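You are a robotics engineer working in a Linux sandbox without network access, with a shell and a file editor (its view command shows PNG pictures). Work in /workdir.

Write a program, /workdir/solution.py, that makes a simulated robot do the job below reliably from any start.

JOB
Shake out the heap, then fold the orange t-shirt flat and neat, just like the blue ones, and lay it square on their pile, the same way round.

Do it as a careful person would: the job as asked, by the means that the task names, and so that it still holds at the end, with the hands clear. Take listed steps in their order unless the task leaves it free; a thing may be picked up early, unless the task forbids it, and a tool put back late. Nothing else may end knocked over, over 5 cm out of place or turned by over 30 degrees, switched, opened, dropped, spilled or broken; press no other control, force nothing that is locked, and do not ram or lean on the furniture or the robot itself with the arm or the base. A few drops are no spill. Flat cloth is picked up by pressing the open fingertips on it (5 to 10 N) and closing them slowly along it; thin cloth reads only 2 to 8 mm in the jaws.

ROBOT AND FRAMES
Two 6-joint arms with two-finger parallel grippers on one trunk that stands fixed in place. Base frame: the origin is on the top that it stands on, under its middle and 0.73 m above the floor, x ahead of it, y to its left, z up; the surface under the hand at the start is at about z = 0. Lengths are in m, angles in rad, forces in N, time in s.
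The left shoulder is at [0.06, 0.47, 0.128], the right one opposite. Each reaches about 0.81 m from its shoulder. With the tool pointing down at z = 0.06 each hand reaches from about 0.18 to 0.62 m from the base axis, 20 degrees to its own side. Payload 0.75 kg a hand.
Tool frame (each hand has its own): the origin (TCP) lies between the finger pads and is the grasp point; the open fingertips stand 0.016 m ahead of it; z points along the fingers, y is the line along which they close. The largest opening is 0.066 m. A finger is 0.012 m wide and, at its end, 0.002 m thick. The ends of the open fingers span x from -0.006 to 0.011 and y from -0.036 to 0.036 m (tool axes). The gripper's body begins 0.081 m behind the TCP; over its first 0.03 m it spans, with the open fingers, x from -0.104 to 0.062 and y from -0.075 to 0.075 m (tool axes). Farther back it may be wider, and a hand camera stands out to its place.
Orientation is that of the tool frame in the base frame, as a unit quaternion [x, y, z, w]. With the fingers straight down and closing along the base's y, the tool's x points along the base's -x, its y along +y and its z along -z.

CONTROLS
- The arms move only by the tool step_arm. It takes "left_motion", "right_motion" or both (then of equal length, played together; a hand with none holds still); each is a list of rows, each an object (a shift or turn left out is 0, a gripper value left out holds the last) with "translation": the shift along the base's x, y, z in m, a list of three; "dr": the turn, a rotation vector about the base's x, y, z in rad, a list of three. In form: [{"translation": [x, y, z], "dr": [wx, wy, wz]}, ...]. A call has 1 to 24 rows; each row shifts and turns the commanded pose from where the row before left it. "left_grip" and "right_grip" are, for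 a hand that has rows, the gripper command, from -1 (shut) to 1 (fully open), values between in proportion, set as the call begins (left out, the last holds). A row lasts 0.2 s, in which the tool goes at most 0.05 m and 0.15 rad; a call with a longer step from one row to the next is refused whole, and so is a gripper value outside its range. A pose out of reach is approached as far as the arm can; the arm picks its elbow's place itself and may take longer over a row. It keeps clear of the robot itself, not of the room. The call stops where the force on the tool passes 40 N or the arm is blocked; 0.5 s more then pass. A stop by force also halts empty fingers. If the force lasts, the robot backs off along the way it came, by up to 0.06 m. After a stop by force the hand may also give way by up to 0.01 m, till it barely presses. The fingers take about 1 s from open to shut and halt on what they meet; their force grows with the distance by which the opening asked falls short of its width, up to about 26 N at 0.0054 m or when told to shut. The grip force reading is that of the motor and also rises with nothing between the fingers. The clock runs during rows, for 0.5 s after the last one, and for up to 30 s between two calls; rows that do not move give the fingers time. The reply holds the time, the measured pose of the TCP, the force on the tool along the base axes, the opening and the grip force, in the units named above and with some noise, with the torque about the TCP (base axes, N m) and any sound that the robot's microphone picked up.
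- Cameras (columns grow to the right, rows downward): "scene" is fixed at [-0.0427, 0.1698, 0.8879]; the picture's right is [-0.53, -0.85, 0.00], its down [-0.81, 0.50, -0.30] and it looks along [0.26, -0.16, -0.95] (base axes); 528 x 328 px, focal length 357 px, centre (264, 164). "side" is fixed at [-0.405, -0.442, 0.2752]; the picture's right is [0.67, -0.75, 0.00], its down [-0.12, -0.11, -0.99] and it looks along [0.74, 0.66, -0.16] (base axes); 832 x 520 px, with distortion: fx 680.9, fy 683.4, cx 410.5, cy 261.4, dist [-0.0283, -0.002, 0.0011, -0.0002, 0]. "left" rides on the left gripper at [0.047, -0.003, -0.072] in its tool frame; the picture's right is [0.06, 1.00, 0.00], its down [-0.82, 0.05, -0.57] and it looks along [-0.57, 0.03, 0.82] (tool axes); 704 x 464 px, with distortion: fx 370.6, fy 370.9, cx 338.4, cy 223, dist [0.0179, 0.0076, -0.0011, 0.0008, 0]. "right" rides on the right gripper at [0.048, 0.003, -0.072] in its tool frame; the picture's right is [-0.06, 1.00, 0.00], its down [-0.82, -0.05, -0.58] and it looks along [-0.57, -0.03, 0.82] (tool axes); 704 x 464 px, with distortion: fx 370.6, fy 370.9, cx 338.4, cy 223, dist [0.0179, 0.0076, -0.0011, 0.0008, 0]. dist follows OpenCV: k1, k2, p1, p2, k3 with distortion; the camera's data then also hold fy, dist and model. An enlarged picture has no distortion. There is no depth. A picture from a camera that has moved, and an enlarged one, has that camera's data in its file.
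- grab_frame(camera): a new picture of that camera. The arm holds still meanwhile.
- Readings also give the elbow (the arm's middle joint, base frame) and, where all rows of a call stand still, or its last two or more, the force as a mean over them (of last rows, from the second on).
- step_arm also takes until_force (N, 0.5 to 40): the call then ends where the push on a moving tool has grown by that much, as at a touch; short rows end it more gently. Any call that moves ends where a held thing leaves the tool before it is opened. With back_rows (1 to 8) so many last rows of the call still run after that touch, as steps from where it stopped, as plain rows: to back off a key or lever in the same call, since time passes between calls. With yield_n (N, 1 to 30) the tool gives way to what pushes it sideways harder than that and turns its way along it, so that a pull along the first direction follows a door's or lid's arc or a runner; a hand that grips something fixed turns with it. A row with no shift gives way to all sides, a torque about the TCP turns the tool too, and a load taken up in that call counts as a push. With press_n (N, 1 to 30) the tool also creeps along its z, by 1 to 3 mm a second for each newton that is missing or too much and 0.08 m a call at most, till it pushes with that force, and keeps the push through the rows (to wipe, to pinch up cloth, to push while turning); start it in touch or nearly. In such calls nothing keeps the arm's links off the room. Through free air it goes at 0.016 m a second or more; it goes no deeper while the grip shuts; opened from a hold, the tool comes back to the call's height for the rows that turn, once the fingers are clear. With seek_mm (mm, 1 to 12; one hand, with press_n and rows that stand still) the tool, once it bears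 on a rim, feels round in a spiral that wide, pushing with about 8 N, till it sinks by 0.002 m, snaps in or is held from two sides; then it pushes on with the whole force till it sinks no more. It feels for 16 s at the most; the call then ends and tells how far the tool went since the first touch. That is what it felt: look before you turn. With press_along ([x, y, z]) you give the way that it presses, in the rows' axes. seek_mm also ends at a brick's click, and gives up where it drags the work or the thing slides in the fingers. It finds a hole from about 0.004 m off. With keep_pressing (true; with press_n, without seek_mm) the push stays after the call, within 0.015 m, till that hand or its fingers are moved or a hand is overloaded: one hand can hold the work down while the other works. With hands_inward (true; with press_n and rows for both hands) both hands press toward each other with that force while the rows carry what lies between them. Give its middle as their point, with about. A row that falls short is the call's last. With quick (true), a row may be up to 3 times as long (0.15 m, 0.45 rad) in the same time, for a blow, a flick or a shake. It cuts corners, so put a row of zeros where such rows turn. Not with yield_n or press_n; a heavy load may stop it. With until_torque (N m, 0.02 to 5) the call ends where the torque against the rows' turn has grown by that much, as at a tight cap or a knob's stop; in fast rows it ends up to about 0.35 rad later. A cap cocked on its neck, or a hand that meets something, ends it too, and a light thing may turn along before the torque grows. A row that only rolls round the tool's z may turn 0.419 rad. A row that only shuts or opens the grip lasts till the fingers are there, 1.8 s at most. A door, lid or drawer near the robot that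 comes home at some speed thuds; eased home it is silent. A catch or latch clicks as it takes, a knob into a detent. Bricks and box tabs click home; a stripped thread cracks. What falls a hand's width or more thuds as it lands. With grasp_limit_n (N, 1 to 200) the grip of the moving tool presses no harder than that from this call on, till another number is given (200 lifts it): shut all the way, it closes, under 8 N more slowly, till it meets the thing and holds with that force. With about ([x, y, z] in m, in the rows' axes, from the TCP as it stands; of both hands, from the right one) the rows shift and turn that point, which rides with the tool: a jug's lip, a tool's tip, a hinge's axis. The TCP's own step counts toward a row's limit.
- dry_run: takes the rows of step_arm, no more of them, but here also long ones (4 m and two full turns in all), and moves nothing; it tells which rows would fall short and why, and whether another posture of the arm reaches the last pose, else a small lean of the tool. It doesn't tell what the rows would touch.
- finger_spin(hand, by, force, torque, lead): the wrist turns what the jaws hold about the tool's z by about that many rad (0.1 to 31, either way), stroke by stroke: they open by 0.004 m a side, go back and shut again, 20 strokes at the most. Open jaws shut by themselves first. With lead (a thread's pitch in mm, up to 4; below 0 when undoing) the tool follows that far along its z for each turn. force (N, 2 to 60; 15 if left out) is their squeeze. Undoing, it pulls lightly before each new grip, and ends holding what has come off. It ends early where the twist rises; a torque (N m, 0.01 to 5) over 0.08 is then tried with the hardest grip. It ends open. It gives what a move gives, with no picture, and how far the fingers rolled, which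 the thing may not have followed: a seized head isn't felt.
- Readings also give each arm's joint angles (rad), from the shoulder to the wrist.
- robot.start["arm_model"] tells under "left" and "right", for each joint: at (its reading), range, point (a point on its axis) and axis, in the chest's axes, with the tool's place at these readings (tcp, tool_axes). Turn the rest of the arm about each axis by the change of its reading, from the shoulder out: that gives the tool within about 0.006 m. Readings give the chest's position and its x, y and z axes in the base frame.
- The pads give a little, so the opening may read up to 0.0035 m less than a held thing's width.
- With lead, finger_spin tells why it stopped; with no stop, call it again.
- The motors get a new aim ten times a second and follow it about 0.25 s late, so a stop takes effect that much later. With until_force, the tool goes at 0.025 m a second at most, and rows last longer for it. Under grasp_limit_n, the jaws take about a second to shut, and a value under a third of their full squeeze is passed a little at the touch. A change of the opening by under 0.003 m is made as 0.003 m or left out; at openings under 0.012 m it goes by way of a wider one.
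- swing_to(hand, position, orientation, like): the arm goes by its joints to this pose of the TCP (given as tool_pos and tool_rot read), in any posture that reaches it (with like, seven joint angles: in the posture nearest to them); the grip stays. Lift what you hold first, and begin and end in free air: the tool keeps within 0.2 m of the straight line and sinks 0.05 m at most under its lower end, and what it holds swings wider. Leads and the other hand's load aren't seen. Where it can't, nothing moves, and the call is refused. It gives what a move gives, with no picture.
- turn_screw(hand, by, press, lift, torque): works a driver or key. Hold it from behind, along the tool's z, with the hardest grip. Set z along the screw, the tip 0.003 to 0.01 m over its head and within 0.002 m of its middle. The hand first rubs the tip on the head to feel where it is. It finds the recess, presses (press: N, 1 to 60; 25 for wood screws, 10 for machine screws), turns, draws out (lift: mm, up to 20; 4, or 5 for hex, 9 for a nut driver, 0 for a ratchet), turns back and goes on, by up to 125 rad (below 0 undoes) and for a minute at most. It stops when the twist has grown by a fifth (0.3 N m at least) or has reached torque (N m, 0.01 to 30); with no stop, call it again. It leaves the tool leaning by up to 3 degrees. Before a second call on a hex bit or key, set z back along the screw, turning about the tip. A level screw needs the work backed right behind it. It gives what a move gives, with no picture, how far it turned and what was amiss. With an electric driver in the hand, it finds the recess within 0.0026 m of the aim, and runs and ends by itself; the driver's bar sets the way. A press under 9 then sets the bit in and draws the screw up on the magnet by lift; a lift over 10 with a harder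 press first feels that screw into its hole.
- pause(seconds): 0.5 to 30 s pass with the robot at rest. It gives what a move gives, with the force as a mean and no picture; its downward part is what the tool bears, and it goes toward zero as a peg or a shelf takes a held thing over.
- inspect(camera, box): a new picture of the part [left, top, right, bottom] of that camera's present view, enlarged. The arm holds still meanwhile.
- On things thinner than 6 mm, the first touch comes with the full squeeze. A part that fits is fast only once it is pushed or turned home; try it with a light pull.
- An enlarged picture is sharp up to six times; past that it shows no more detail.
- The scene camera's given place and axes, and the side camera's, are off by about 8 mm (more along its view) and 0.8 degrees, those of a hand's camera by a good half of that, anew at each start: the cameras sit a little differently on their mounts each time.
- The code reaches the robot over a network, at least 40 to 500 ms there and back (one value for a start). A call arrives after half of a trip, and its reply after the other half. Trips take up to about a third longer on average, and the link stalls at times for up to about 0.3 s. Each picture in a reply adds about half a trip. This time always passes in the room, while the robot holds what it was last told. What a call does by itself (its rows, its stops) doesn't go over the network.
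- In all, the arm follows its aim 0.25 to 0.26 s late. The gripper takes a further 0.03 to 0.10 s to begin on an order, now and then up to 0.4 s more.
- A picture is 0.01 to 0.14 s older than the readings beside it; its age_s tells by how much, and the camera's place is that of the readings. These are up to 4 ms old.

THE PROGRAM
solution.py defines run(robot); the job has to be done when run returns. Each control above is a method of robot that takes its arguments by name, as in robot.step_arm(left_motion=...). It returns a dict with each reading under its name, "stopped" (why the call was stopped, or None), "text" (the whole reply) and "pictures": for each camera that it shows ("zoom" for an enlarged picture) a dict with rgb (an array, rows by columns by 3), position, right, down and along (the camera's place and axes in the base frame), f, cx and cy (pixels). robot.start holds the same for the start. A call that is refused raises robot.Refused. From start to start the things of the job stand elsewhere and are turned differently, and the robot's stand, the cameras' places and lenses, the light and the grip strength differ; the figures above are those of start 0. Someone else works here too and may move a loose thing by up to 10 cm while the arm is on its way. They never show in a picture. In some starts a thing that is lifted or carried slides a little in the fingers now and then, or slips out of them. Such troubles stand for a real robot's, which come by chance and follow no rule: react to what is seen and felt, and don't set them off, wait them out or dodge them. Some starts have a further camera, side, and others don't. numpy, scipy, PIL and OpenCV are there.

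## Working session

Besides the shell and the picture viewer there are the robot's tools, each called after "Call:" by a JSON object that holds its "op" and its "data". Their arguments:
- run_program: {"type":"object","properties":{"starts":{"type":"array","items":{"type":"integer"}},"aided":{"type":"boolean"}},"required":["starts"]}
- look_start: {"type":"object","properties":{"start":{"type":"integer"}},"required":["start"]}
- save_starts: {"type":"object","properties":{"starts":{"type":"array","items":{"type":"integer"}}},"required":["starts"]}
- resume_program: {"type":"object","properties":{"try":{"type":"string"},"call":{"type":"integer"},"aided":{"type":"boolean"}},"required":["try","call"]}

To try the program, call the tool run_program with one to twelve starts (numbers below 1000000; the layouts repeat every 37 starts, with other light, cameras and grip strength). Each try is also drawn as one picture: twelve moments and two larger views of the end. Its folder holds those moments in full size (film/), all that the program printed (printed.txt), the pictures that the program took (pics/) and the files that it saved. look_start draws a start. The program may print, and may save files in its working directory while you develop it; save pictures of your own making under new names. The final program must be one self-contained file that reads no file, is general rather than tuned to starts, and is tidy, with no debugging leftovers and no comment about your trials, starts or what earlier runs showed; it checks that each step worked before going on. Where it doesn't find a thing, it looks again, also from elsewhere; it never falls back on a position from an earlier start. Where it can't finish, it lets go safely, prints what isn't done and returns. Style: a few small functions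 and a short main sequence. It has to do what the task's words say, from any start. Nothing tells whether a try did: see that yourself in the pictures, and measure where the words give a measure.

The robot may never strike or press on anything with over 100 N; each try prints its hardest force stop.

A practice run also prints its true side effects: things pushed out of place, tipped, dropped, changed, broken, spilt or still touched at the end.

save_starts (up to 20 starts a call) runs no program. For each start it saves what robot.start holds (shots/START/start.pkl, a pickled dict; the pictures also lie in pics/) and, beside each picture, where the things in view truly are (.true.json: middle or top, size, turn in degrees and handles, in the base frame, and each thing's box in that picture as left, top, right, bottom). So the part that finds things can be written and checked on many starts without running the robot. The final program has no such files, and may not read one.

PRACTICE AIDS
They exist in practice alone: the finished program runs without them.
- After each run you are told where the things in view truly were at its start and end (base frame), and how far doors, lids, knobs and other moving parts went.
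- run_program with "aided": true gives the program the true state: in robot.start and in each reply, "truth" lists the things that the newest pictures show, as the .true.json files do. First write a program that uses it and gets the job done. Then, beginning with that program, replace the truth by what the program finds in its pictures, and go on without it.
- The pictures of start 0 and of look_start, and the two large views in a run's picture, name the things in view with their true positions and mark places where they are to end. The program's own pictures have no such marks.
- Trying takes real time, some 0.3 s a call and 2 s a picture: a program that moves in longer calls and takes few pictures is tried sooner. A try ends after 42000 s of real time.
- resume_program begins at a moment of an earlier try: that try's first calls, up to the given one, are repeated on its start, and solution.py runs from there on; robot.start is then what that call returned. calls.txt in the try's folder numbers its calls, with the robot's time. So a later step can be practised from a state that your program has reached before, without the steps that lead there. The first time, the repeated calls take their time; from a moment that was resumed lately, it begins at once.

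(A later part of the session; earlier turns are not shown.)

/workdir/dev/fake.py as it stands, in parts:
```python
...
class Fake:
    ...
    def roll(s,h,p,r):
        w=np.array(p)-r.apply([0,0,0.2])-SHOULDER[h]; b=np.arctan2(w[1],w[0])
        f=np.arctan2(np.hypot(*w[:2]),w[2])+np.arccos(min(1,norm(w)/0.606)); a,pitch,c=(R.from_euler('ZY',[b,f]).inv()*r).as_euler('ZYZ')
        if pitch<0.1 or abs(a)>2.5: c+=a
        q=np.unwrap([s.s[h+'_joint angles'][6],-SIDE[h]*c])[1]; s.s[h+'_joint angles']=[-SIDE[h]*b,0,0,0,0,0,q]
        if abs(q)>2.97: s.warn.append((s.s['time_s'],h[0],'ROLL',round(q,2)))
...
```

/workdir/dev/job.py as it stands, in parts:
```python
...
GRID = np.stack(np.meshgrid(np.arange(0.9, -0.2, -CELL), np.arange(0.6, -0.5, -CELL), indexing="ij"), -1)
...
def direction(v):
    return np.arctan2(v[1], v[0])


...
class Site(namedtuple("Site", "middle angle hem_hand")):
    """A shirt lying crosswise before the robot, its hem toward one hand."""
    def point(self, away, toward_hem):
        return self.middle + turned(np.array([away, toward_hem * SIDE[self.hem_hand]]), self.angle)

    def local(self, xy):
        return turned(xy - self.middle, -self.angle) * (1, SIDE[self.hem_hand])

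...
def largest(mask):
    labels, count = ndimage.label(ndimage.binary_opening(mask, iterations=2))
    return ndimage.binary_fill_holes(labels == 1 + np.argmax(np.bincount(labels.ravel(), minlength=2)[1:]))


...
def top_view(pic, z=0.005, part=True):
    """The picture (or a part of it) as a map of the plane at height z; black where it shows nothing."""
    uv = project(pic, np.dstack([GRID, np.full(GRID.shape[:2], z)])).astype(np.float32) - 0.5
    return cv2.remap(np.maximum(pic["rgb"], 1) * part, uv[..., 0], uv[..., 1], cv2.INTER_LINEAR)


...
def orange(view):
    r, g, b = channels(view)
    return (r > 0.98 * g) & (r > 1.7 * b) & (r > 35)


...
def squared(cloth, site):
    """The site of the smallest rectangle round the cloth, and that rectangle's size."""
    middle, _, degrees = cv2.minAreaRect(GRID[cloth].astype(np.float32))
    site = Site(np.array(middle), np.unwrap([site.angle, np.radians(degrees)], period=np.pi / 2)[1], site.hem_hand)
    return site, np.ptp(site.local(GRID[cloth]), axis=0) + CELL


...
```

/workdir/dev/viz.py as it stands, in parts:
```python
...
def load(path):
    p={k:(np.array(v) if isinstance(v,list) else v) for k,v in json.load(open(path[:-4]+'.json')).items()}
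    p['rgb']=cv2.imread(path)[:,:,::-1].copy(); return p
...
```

View /workdir/pics/m0.png

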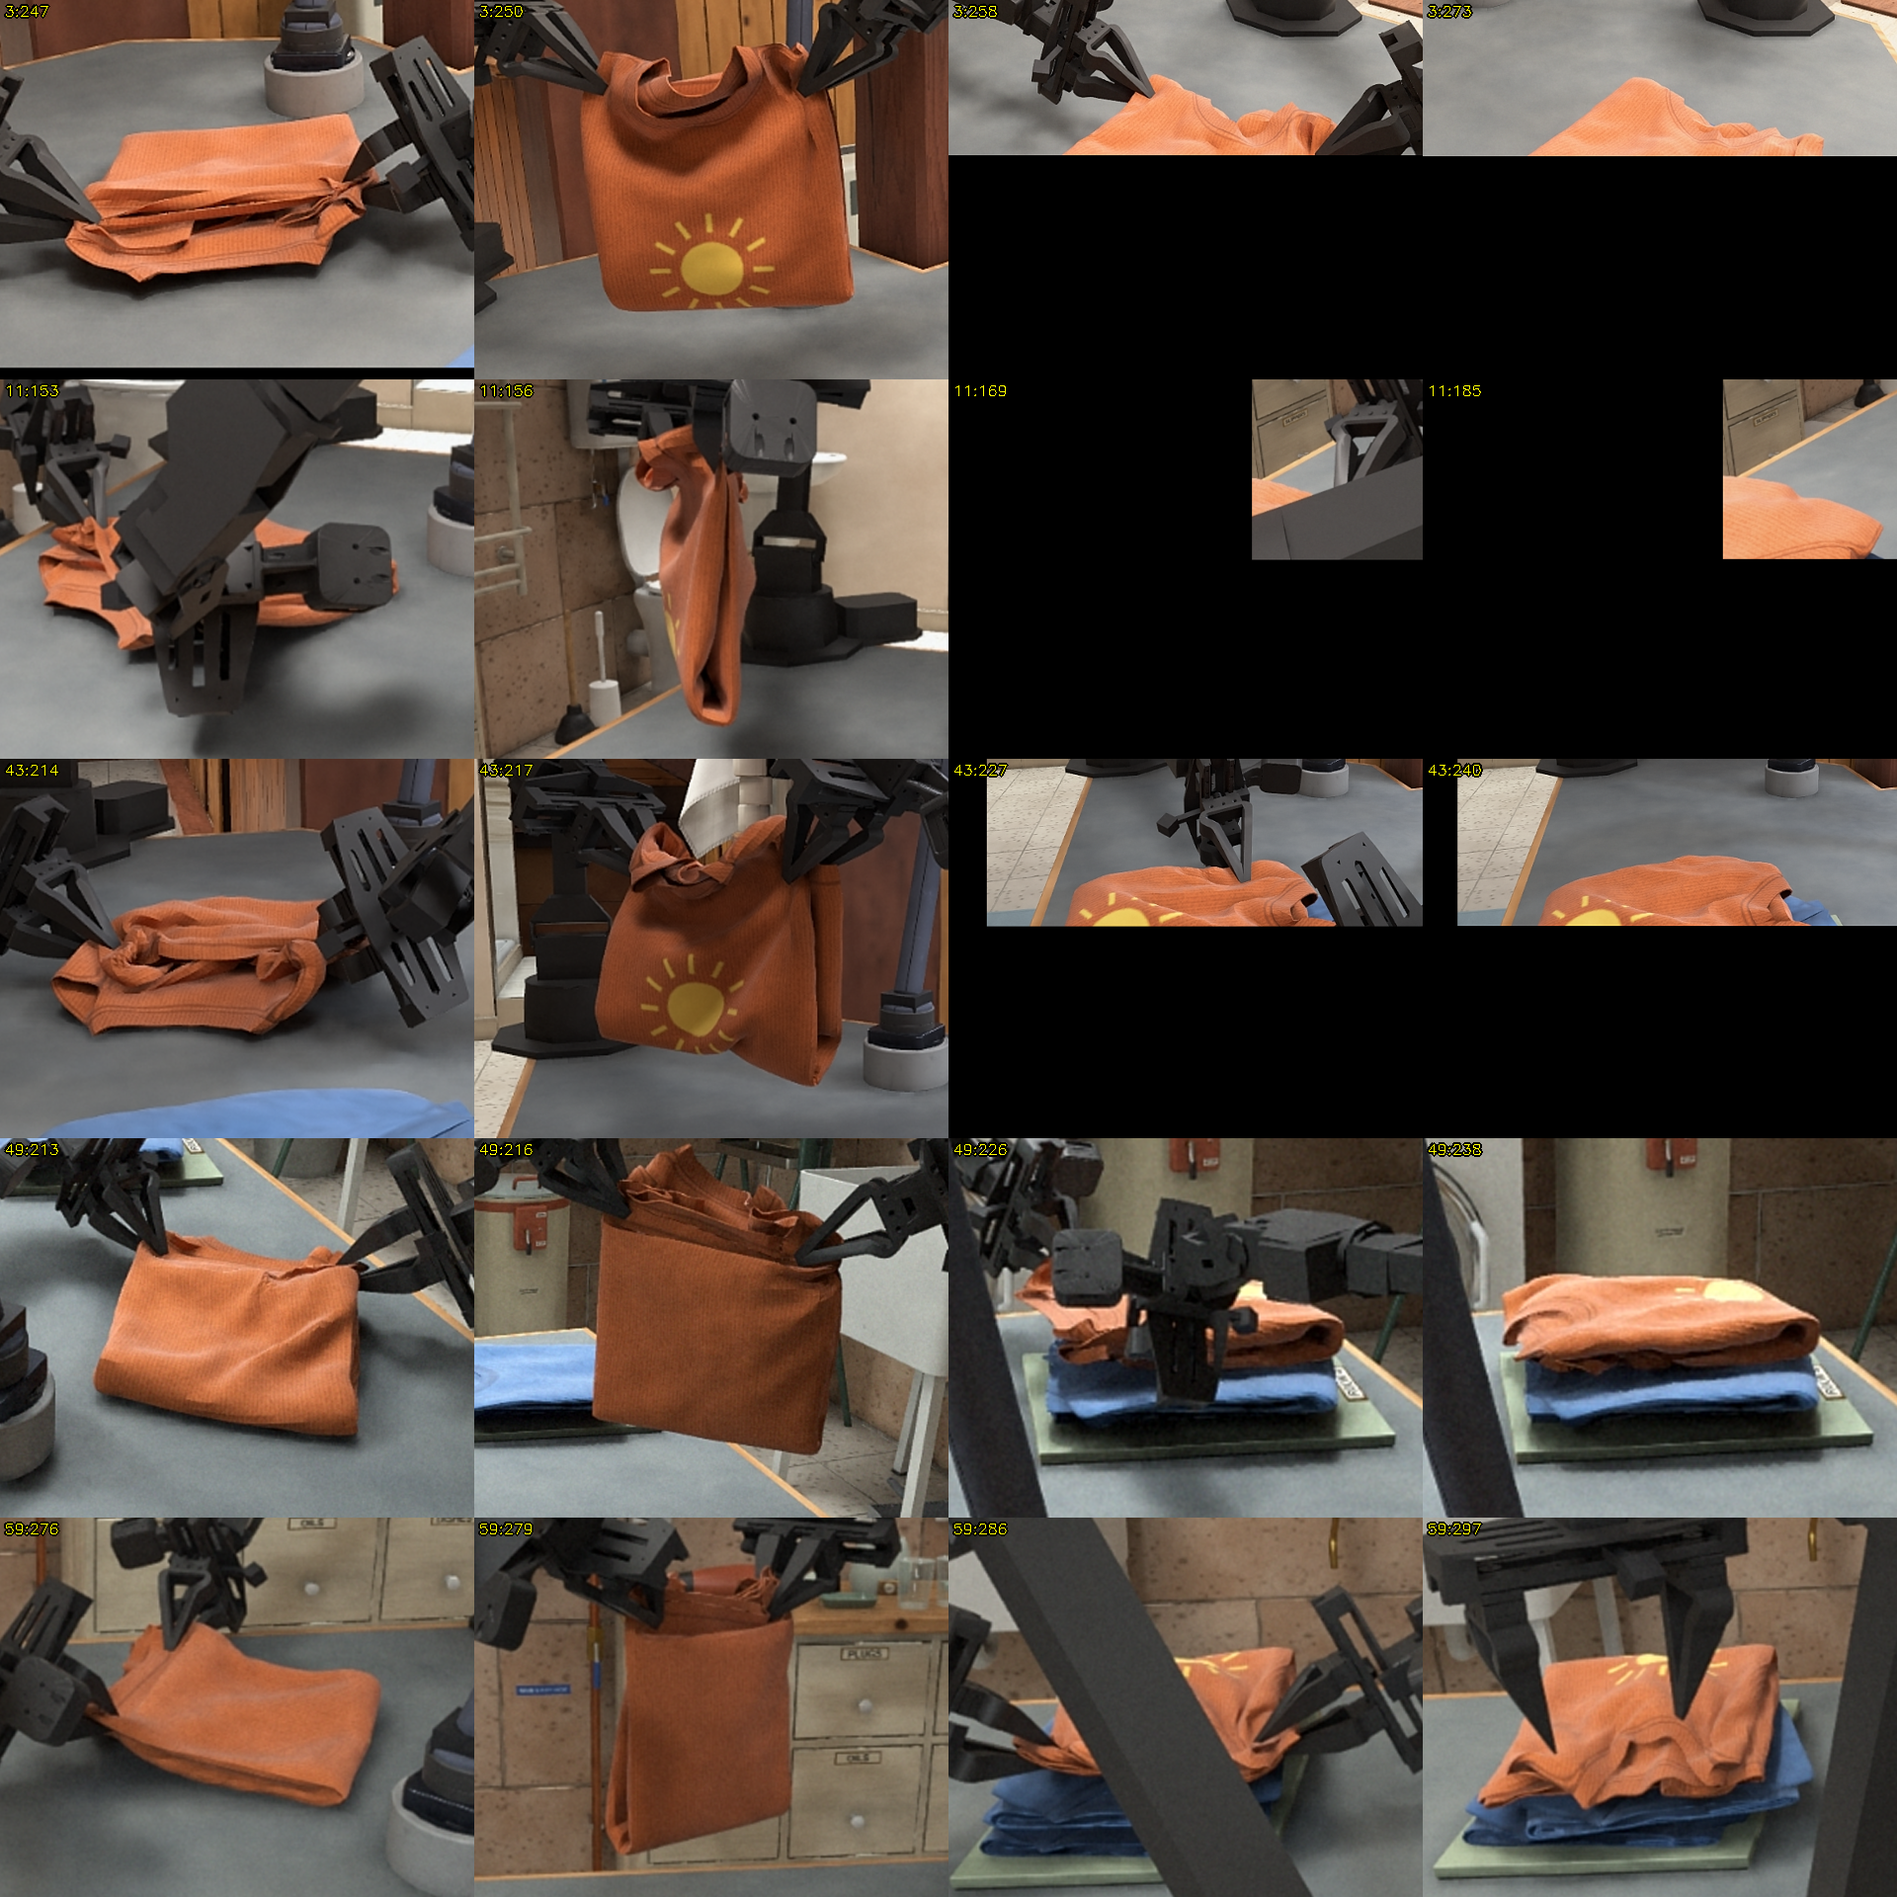

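```bash
cd /workdir; cat > dev/gr.py <<'E'
"""gr.py RUNS: the grips in the packet's axes as seen after the scoop, against the truth at the landing"""
import sys,re; sys.path.insert(0,'/workdir/dev')
import viz,glob,json
from job import *
np.set_printoptions(precision=1,suppress=True)
def true_site(t,ang):
    c=np.array(t['corners'])[:,:2]; e=np.roll(c,-1,0)-c; a=np.mean((direction(e.T)-ang+np.pi/4)%(np.pi/2)-np.pi/4)+ang
    return Site(c.mean(0),a,'left')
ims=[]
for r in sys.argv[1].split(','):
    pics=sorted(glob.glob(f'/workdir/keep/{r}/*_scene.png')); lines=open(f'/workdir/runs/{r}/log.txt').readlines()
    k=len(pics)-sum('camera=scene' in l and 'grab' in l for l in lines)-1; H={}; F={}; st=0
    for l in lines:
        if 'grab_frame camera=scene' in l: k+=1
        if 'TRUTH' in l: t=json.loads(l.split('TRUTH')[1])
        if 'step_arm' in l:
            if st==1 and 'left=' not in l:
                st=2; u=direction(H['L']-H['R']); T=true_site(t,u); print('   landed: hands line - packet %.1f'%np.degrees(u-T.angle),'L',100*T.local(H['L']),'R',100*T.local(H['R']))
            for h,p in re.findall(r' ([LR])(\[.*?\])',l): H[h]=np.array(json.loads(p))[:2]
        m=re.match(r'packet \[(.*?)\] (\S+)',l)
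        if m: a=float(m[2]); site=Site(np.array(m[1].split(),float),a,'left' if a>0 else 'right')
        m=re.match(r'finger (\w+) \[(.*?)\]',l)
        if m: F[m[1]]=site.point(*np.array(m[2].split(),float))
        if l.startswith('span 0.1'):
            st=1; view=top_view(viz.load(pics[k])); cloth=largest(orange(view)&(norm(GRID-site.middle,axis=2)<0.2)); s2,size=squared(cloth,Site(site.middle,site.angle%np.pi,'left'))
            u=direction(H['L']-H['R']); T=true_site(t,u)
            print(r,'used %.1f | refit turn %.1f seen %.1f kin %.1f true-kin %.1f'%tuple(np.degrees([float(l.split()[3]),s2.angle-site.angle%np.pi,direction(F['left']-F['right'])-s2.angle,u-s2.angle,u-T.angle])),'seen L',100*s2.local(F['left']),'R',100*s2.local(F['right']),100*size,'true L',100*T.local(H['L']),'R',100*T.local(H['R']))
E
python3 dev/gr.py 043_start3,043_start11,043_start43,043_start49,043_start59
```

```text
043_start3 used 2.3 | refit turn 2.7 seen 1.6 kin -4.4 true-kin -1.4 seen L [ 8.5 -6.9] R [-10.4  -7.4] [23.5 24.6] true L [ 9.8 -7.5] R [-10.  -7.]
   landed: hands line - packet -9.6 L [9.9 7. ] R [-9.3 10.2]
043_start11 used -6.3 | refit turn 2.5 seen -5.6 kin -10.6 true-kin -10.2 seen L [ 9.7 -7.5] R [-10.5  -5.6] [24.9 24.4] true L [10.4 -7.9] R [-10.1  -4.2]
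   landed: hands line - packet 2.4 L [10.3  7.9] R [-10.3   7. ]
043_start43 used -2.9 | refit turn 2.6 seen 2.2 kin -3.6 true-kin -3.6 seen L [ 7.6 -4.6] R [-9.1 -5.3] [23.2 24.5] true L [ 9.7 -6.3] R [-8.7 -5.1]
   landed: hands line - packet 3.3 L [9.9 6.7] R [-8.2  5.7]
043_start49 used -2.3 | refit turn -4.4 seen 3.7 kin 1.3 true-kin -8.0 seen L [ 8.4 -6.4] R [-7.8 -7.5] [22.9 25.7] true L [ 8.8 -7.1] R [-8.5 -4.6]
   landed: hands line - packet 0.8 L [7.8 7.5] R [-9.7  7.3]
043_start59 used 1.1 | refit turn 1.2 seen 1.7 kin -3.1 true-kin -6.1 seen L [ 7.9 -7.4] R [-7.7 -7.8] [21.8 24.2] true L [ 8.5 -9. ] R [-8.5 -7.1]
   landed: hands line - packet -5.9 L [8.7 8. ] R [-8.   9.7]
```

```bash
cd /workdir; for r in runs/04[23]*; do grep -E '^(laid|crease|fit|strip|SETB)' $r/log.txt | awk -v r=$r '/^crease -1/{if(!c)print r, prev; c=1} c{print "   ",$0} /^fit/{c=0} {prev=$0}' | cut -c1-170; done; python3 dev/fits.py '043_start5,043_start59,042_start1' 240 8
```

```text
runs/042_start1 laid [0.172, 0.024, 2.818, 0.056, 1.027] 0.19 s 0.14 flaw 0.37 astray 0.062 print False
    crease -1 0.102 [-0.088  0.12 ] {'right': np.float64(0.002), 'left': np.float64(0.02)}
    crease -1 0.102 [-0.072  0.108] {'right': np.float64(-0.008), 'left': np.float64(0.012)}
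    crease -1 0.102 [-0.02   0.105] {'right': np.float64(-0.0), 'left': np.float64(0.005)}
    fit [0.17, 0.023, 2.811, 0.007, 0.103] 0.2 area 0.139 flaw 0.4
runs/042_start10 laid [0.2, 0.003, 0.129, 3.233, 1.012] 0.21 s 0.14 flaw 0.42 astray 0.02 print False
    crease -1 0.102 [0.017 0.113] {'left': np.float64(0.014), 'right': np.float64(0.009)}
    crease -1 0.102 [0.    0.104] {'left': np.float64(0.002), 'right': np.float64(0.002)}
    fit [0.202, 0.001, 0.141, 3.123, 0.107] 0.24 area 0.138 flaw 0.64
runs/042_start11 laid [0.181, -0.004, 2.923, 0.088, 1.005] 0.26 s 0.14 flaw 0.51 astray 0.033 print False
    crease -1 0.102 [-0.059  0.101] {'right': np.float64(-0.01), 'left': np.float64(0.005)}
    crease -1 0.102 [-0.035  0.1  ] {'right': np.float64(-0.008), 'left': np.float64(0.002)}
    crease -1 0.102 [-0.005  0.1  ] {'right': np.float64(-0.003), 'left': np.float64(-0.001)}
    fit [0.18, -0.0, 2.889, 0.046, 0.103] 0.35 area 0.133 flaw 0.81
runs/042_start13 laid [0.203, 0.007, 3.021, 0.009, 0.994] 0.45 s 0.14 flaw 0.89 astray 0.013 print False
    crease -1 0.102 [-0.014  0.131] {'right': np.float64(0.02), 'left': np.float64(0.02)}
    crease -1 0.102 [-0.038  0.113] {'right': np.float64(0.005), 'left': np.float64(0.015)}
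    crease -1 0.102 [-0.016  0.102] {'right': np.float64(-0.003), 'left': np.float64(0.002)}
    fit [0.199, 0.003, 3.034, 0.004, 0.1] 0.53 area 0.14 flaw 1.06
runs/042_start16 laid [0.184, 0.015, 2.911, -0.02, 0.988] 0.17 s 0.14 flaw 0.34 astray 0.026 print False
    crease -1 0.102 [0.009 0.106] {'right': np.float64(0.005), 'left': np.float64(0.003)}
    crease -1 0.102 [0.023 0.101] {'right': np.float64(0.003), 'left': np.float64(-0.003)}
    fit [0.187, 0.015, 2.899, -0.044, 0.097] 0.25 area 0.133 flaw 1.13
runs/042_start21 laid [0.195, 0.013, 2.781, 0.006, 0.979] 0.46 s 0.25 flaw 0.92 astray 0.039 print False
    crease -1 0.102 [0.061 0.115] {'right': np.float64(0.02), 'left': np.float64(0.007)}
    crease -1 0.102 [0.033 0.109] {'right': np.float64(0.012), 'left': np.float64(0.004)}
    crease -1 0.102 [0.044 0.107] {'right': np.float64(0.012), 'left': np.float64(0.001)}
    fit [0.2, 0.014, 2.783, -0.046, 0.109] 0.6 area 0.134 flaw 1.79
runs/042_start26 laid [0.181, 0.003, 2.76, -0.003, 0.996] 0.41 s 0.14 flaw 0.83 astray 0.038 print False
    crease -1 0.102 [-0.017  0.105] {'right': np.float64(0.0), 'left': np.float64(0.005)}
    crease -1 0.102 [-0.005  0.104] {'right': np.float64(0.001), 'left': np.float64(0.002)}
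    fit [0.183, 0.009, 2.74, 0.029, 0.095] 1.16 area 0.123 flaw 2.33
runs/042_start26 laid [0.191, 0.045, 2.94, 0.127, 1.003] 0.1 s 0.14 flaw 0.2 astray 0.042 print False
    crease -1 0.102 [-0.051  0.104] {'right': np.float64(-0.007), 'left': np.float64(0.007)}
    crease -1 0.102 [-0.027  0.101] {'right': np.float64(-0.006), 'left': np.float64(0.002)}
    crease -1 0.102 [-0.019  0.101] {'right': np.float64(-0.005), 'left': np.float64(0.001)}
    fit [0.19, 0.044, 2.943, 0.017, 0.1] 0.16 area 0.138 flaw 0.33
runs/042_start4 laid [0.208, -0.01, 0.207, 3.065, 1.005] 0.37 s 0.14 flaw 0.75 astray 0.014 print False
    crease -1 0.102 [0.042 0.115] {'left': np.float64(0.02), 'right': np.float64(0.009)}
    crease -1 0.102 [0.015 0.105] {'left': np.float64(0.006), 'right': np.float64(0.002)}
    crease -1 0.102 [0.004 0.102] {'left': np.float64(0.0), 'right': np.float64(-0.001)}
    fit [0.207, -0.011, 0.22, 3.151, 0.102] 0.16 area 0.138 flaw 0.32
runs/042_start5 laid [0.203, -0.012, 2.843, -0.018, 1.012] 0.16 s 0.14 flaw 0.36 astray 0.028 print False
    crease -1 0.102 [0.059 0.116] {'right': np.float64(0.02), 'left': np.float64(0.008)}
    crease -1 0.102 [0.013 0.107] {'right': np.float64(0.007), 'left': np.float64(0.003)}
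    crease -1 0.102 [0.002 0.103] {'right': np.float64(0.001), 'left': np.float64(0.001)}
    fit [0.206, -0.007, 2.806, 0.0, 0.099] 0.33 area 0.133 flaw 0.67
runs/043_start11 laid [0.194, -0.006, 2.892, -0.061, 1.014] 0.39 s 0.15 flaw 0.77 astray 0.032 print False apart 0.311
    crease -1 0.102 [-0.043  0.112] {'right': np.float64(0.004), 'left': np.float64(0.014)}
    crease -1 0.102 [-0.008  0.104] {'right': np.float64(0.001), 'left': np.float64(0.003)}
    fit [0.193, -0.0, 2.87, 0.008, 0.104] 0.51 area 0.129 flaw 1.02
runs/043_start3 laid [0.216, -0.014, 2.905, 0.241, 1.013] 0.22 s 0.15 flaw 0.44 astray 0.029 print False apart 0.345
    crease -1 0.102 [0.021 0.119] {'right': np.float64(0.02), 'left': np.float64(0.015)}
    crease -1 0.102 [-0.009  0.105] {'right': np.float64(0.001), 'left': np.float64(0.004)}
    fit [0.217, -0.012, 2.891, 0.01, 0.104] 0.17 area 0.137 flaw 0.36
runs/043_start43 laid [0.18, 0.007, 2.84, 0.209, 0.986] 0.2 s 0.15 flaw 0.5 astray 0.048 print False apart 0.344
    crease -1 0.102 [0.04  0.101] {'right': np.float64(0.006), 'left': np.float64(-0.004)}
    crease -1 0.102 [0.04  0.102] {'right': np.float64(0.008), 'left': np.float64(-0.003)}
    crease -1 0.102 [0.013 0.102] {'right': np.float64(0.003), 'left': np.float64(-0.001)}
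    fit [0.175, 0.008, 2.838, -0.088, 0.099] 0.24 area 0.129 flaw 0.76
runs/043_start49 laid [0.179, -0.01, 0.321, 3.166, 1.029] 0.21 s 0.15 flaw 0.41 astray 0.045 print False apart 0.347
    crease -1 0.102 [0.012 0.105] {'left': np.float64(0.006), 'right': np.float64(0.002)}
    crease -1 0.102 [0.014 0.104] {'left': np.float64(0.005), 'right': np.float64(0.001)}
    crease -1 0.102 [0.005 0.104] {'left': np.float64(0.003), 'right': np.float64(0.001)}
    fit [0.176, -0.012, 0.332, 3.155, 0.102] 0.32 area 0.137 flaw 0.64
runs/043_start5 laid [0.168, -0.001, 2.738, 0.142, 0.989] 0.14 s 0.15 flaw 0.36 astray 0.065 print False apart 0.33
    crease -1 0.102 [0.057 0.115] {'right': np.float64(0.02), 'left': np.float64(0.008)}
    crease -1 0.102 [0.056 0.099] {'right': np.float64(0.006), 'left': np.float64(-0.008)}
    crease -1 0.102 [0.001 0.102] {'right': np.float64(0.0), 'left': np.float64(0.0)}
    fit [0.16, 0.001, 2.684, 0.001, 0.083] 0.78 area 0.122 flaw 1.56
runs/043_start5 laid [0.195, 0.023, 2.85, 0.142, 0.989] 0.1 s 0.15 flaw 0.36 astray 0.027 print False apart 0.35
    crease -1 0.102 [-0.003  0.104] {'right': np.float64(0.002), 'left': np.float64(0.003)}
    fit [0.196, 0.016, 2.871, -0.043, 0.103] 0.16 area 0.139 flaw 0.31
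runs/043_start59 laid [0.197, 0.03, 2.957, 0.017, 1.018] 0.21 s 0.15 flaw 0.42 astray 0.039 print False apart 0.35
    crease -1 0.102 [-0.019  0.11 ] {'right': np.float64(0.005), 'left': np.float64(0.01)}
    crease -1 0.102 [-0.008  0.103] {'right': np.float64(-0.0), 'left': np.float64(0.002)}
    fit [0.196, 0.032, 2.966, -0.006, 0.103] 0.26 area 0.136 flaw 0.53
```

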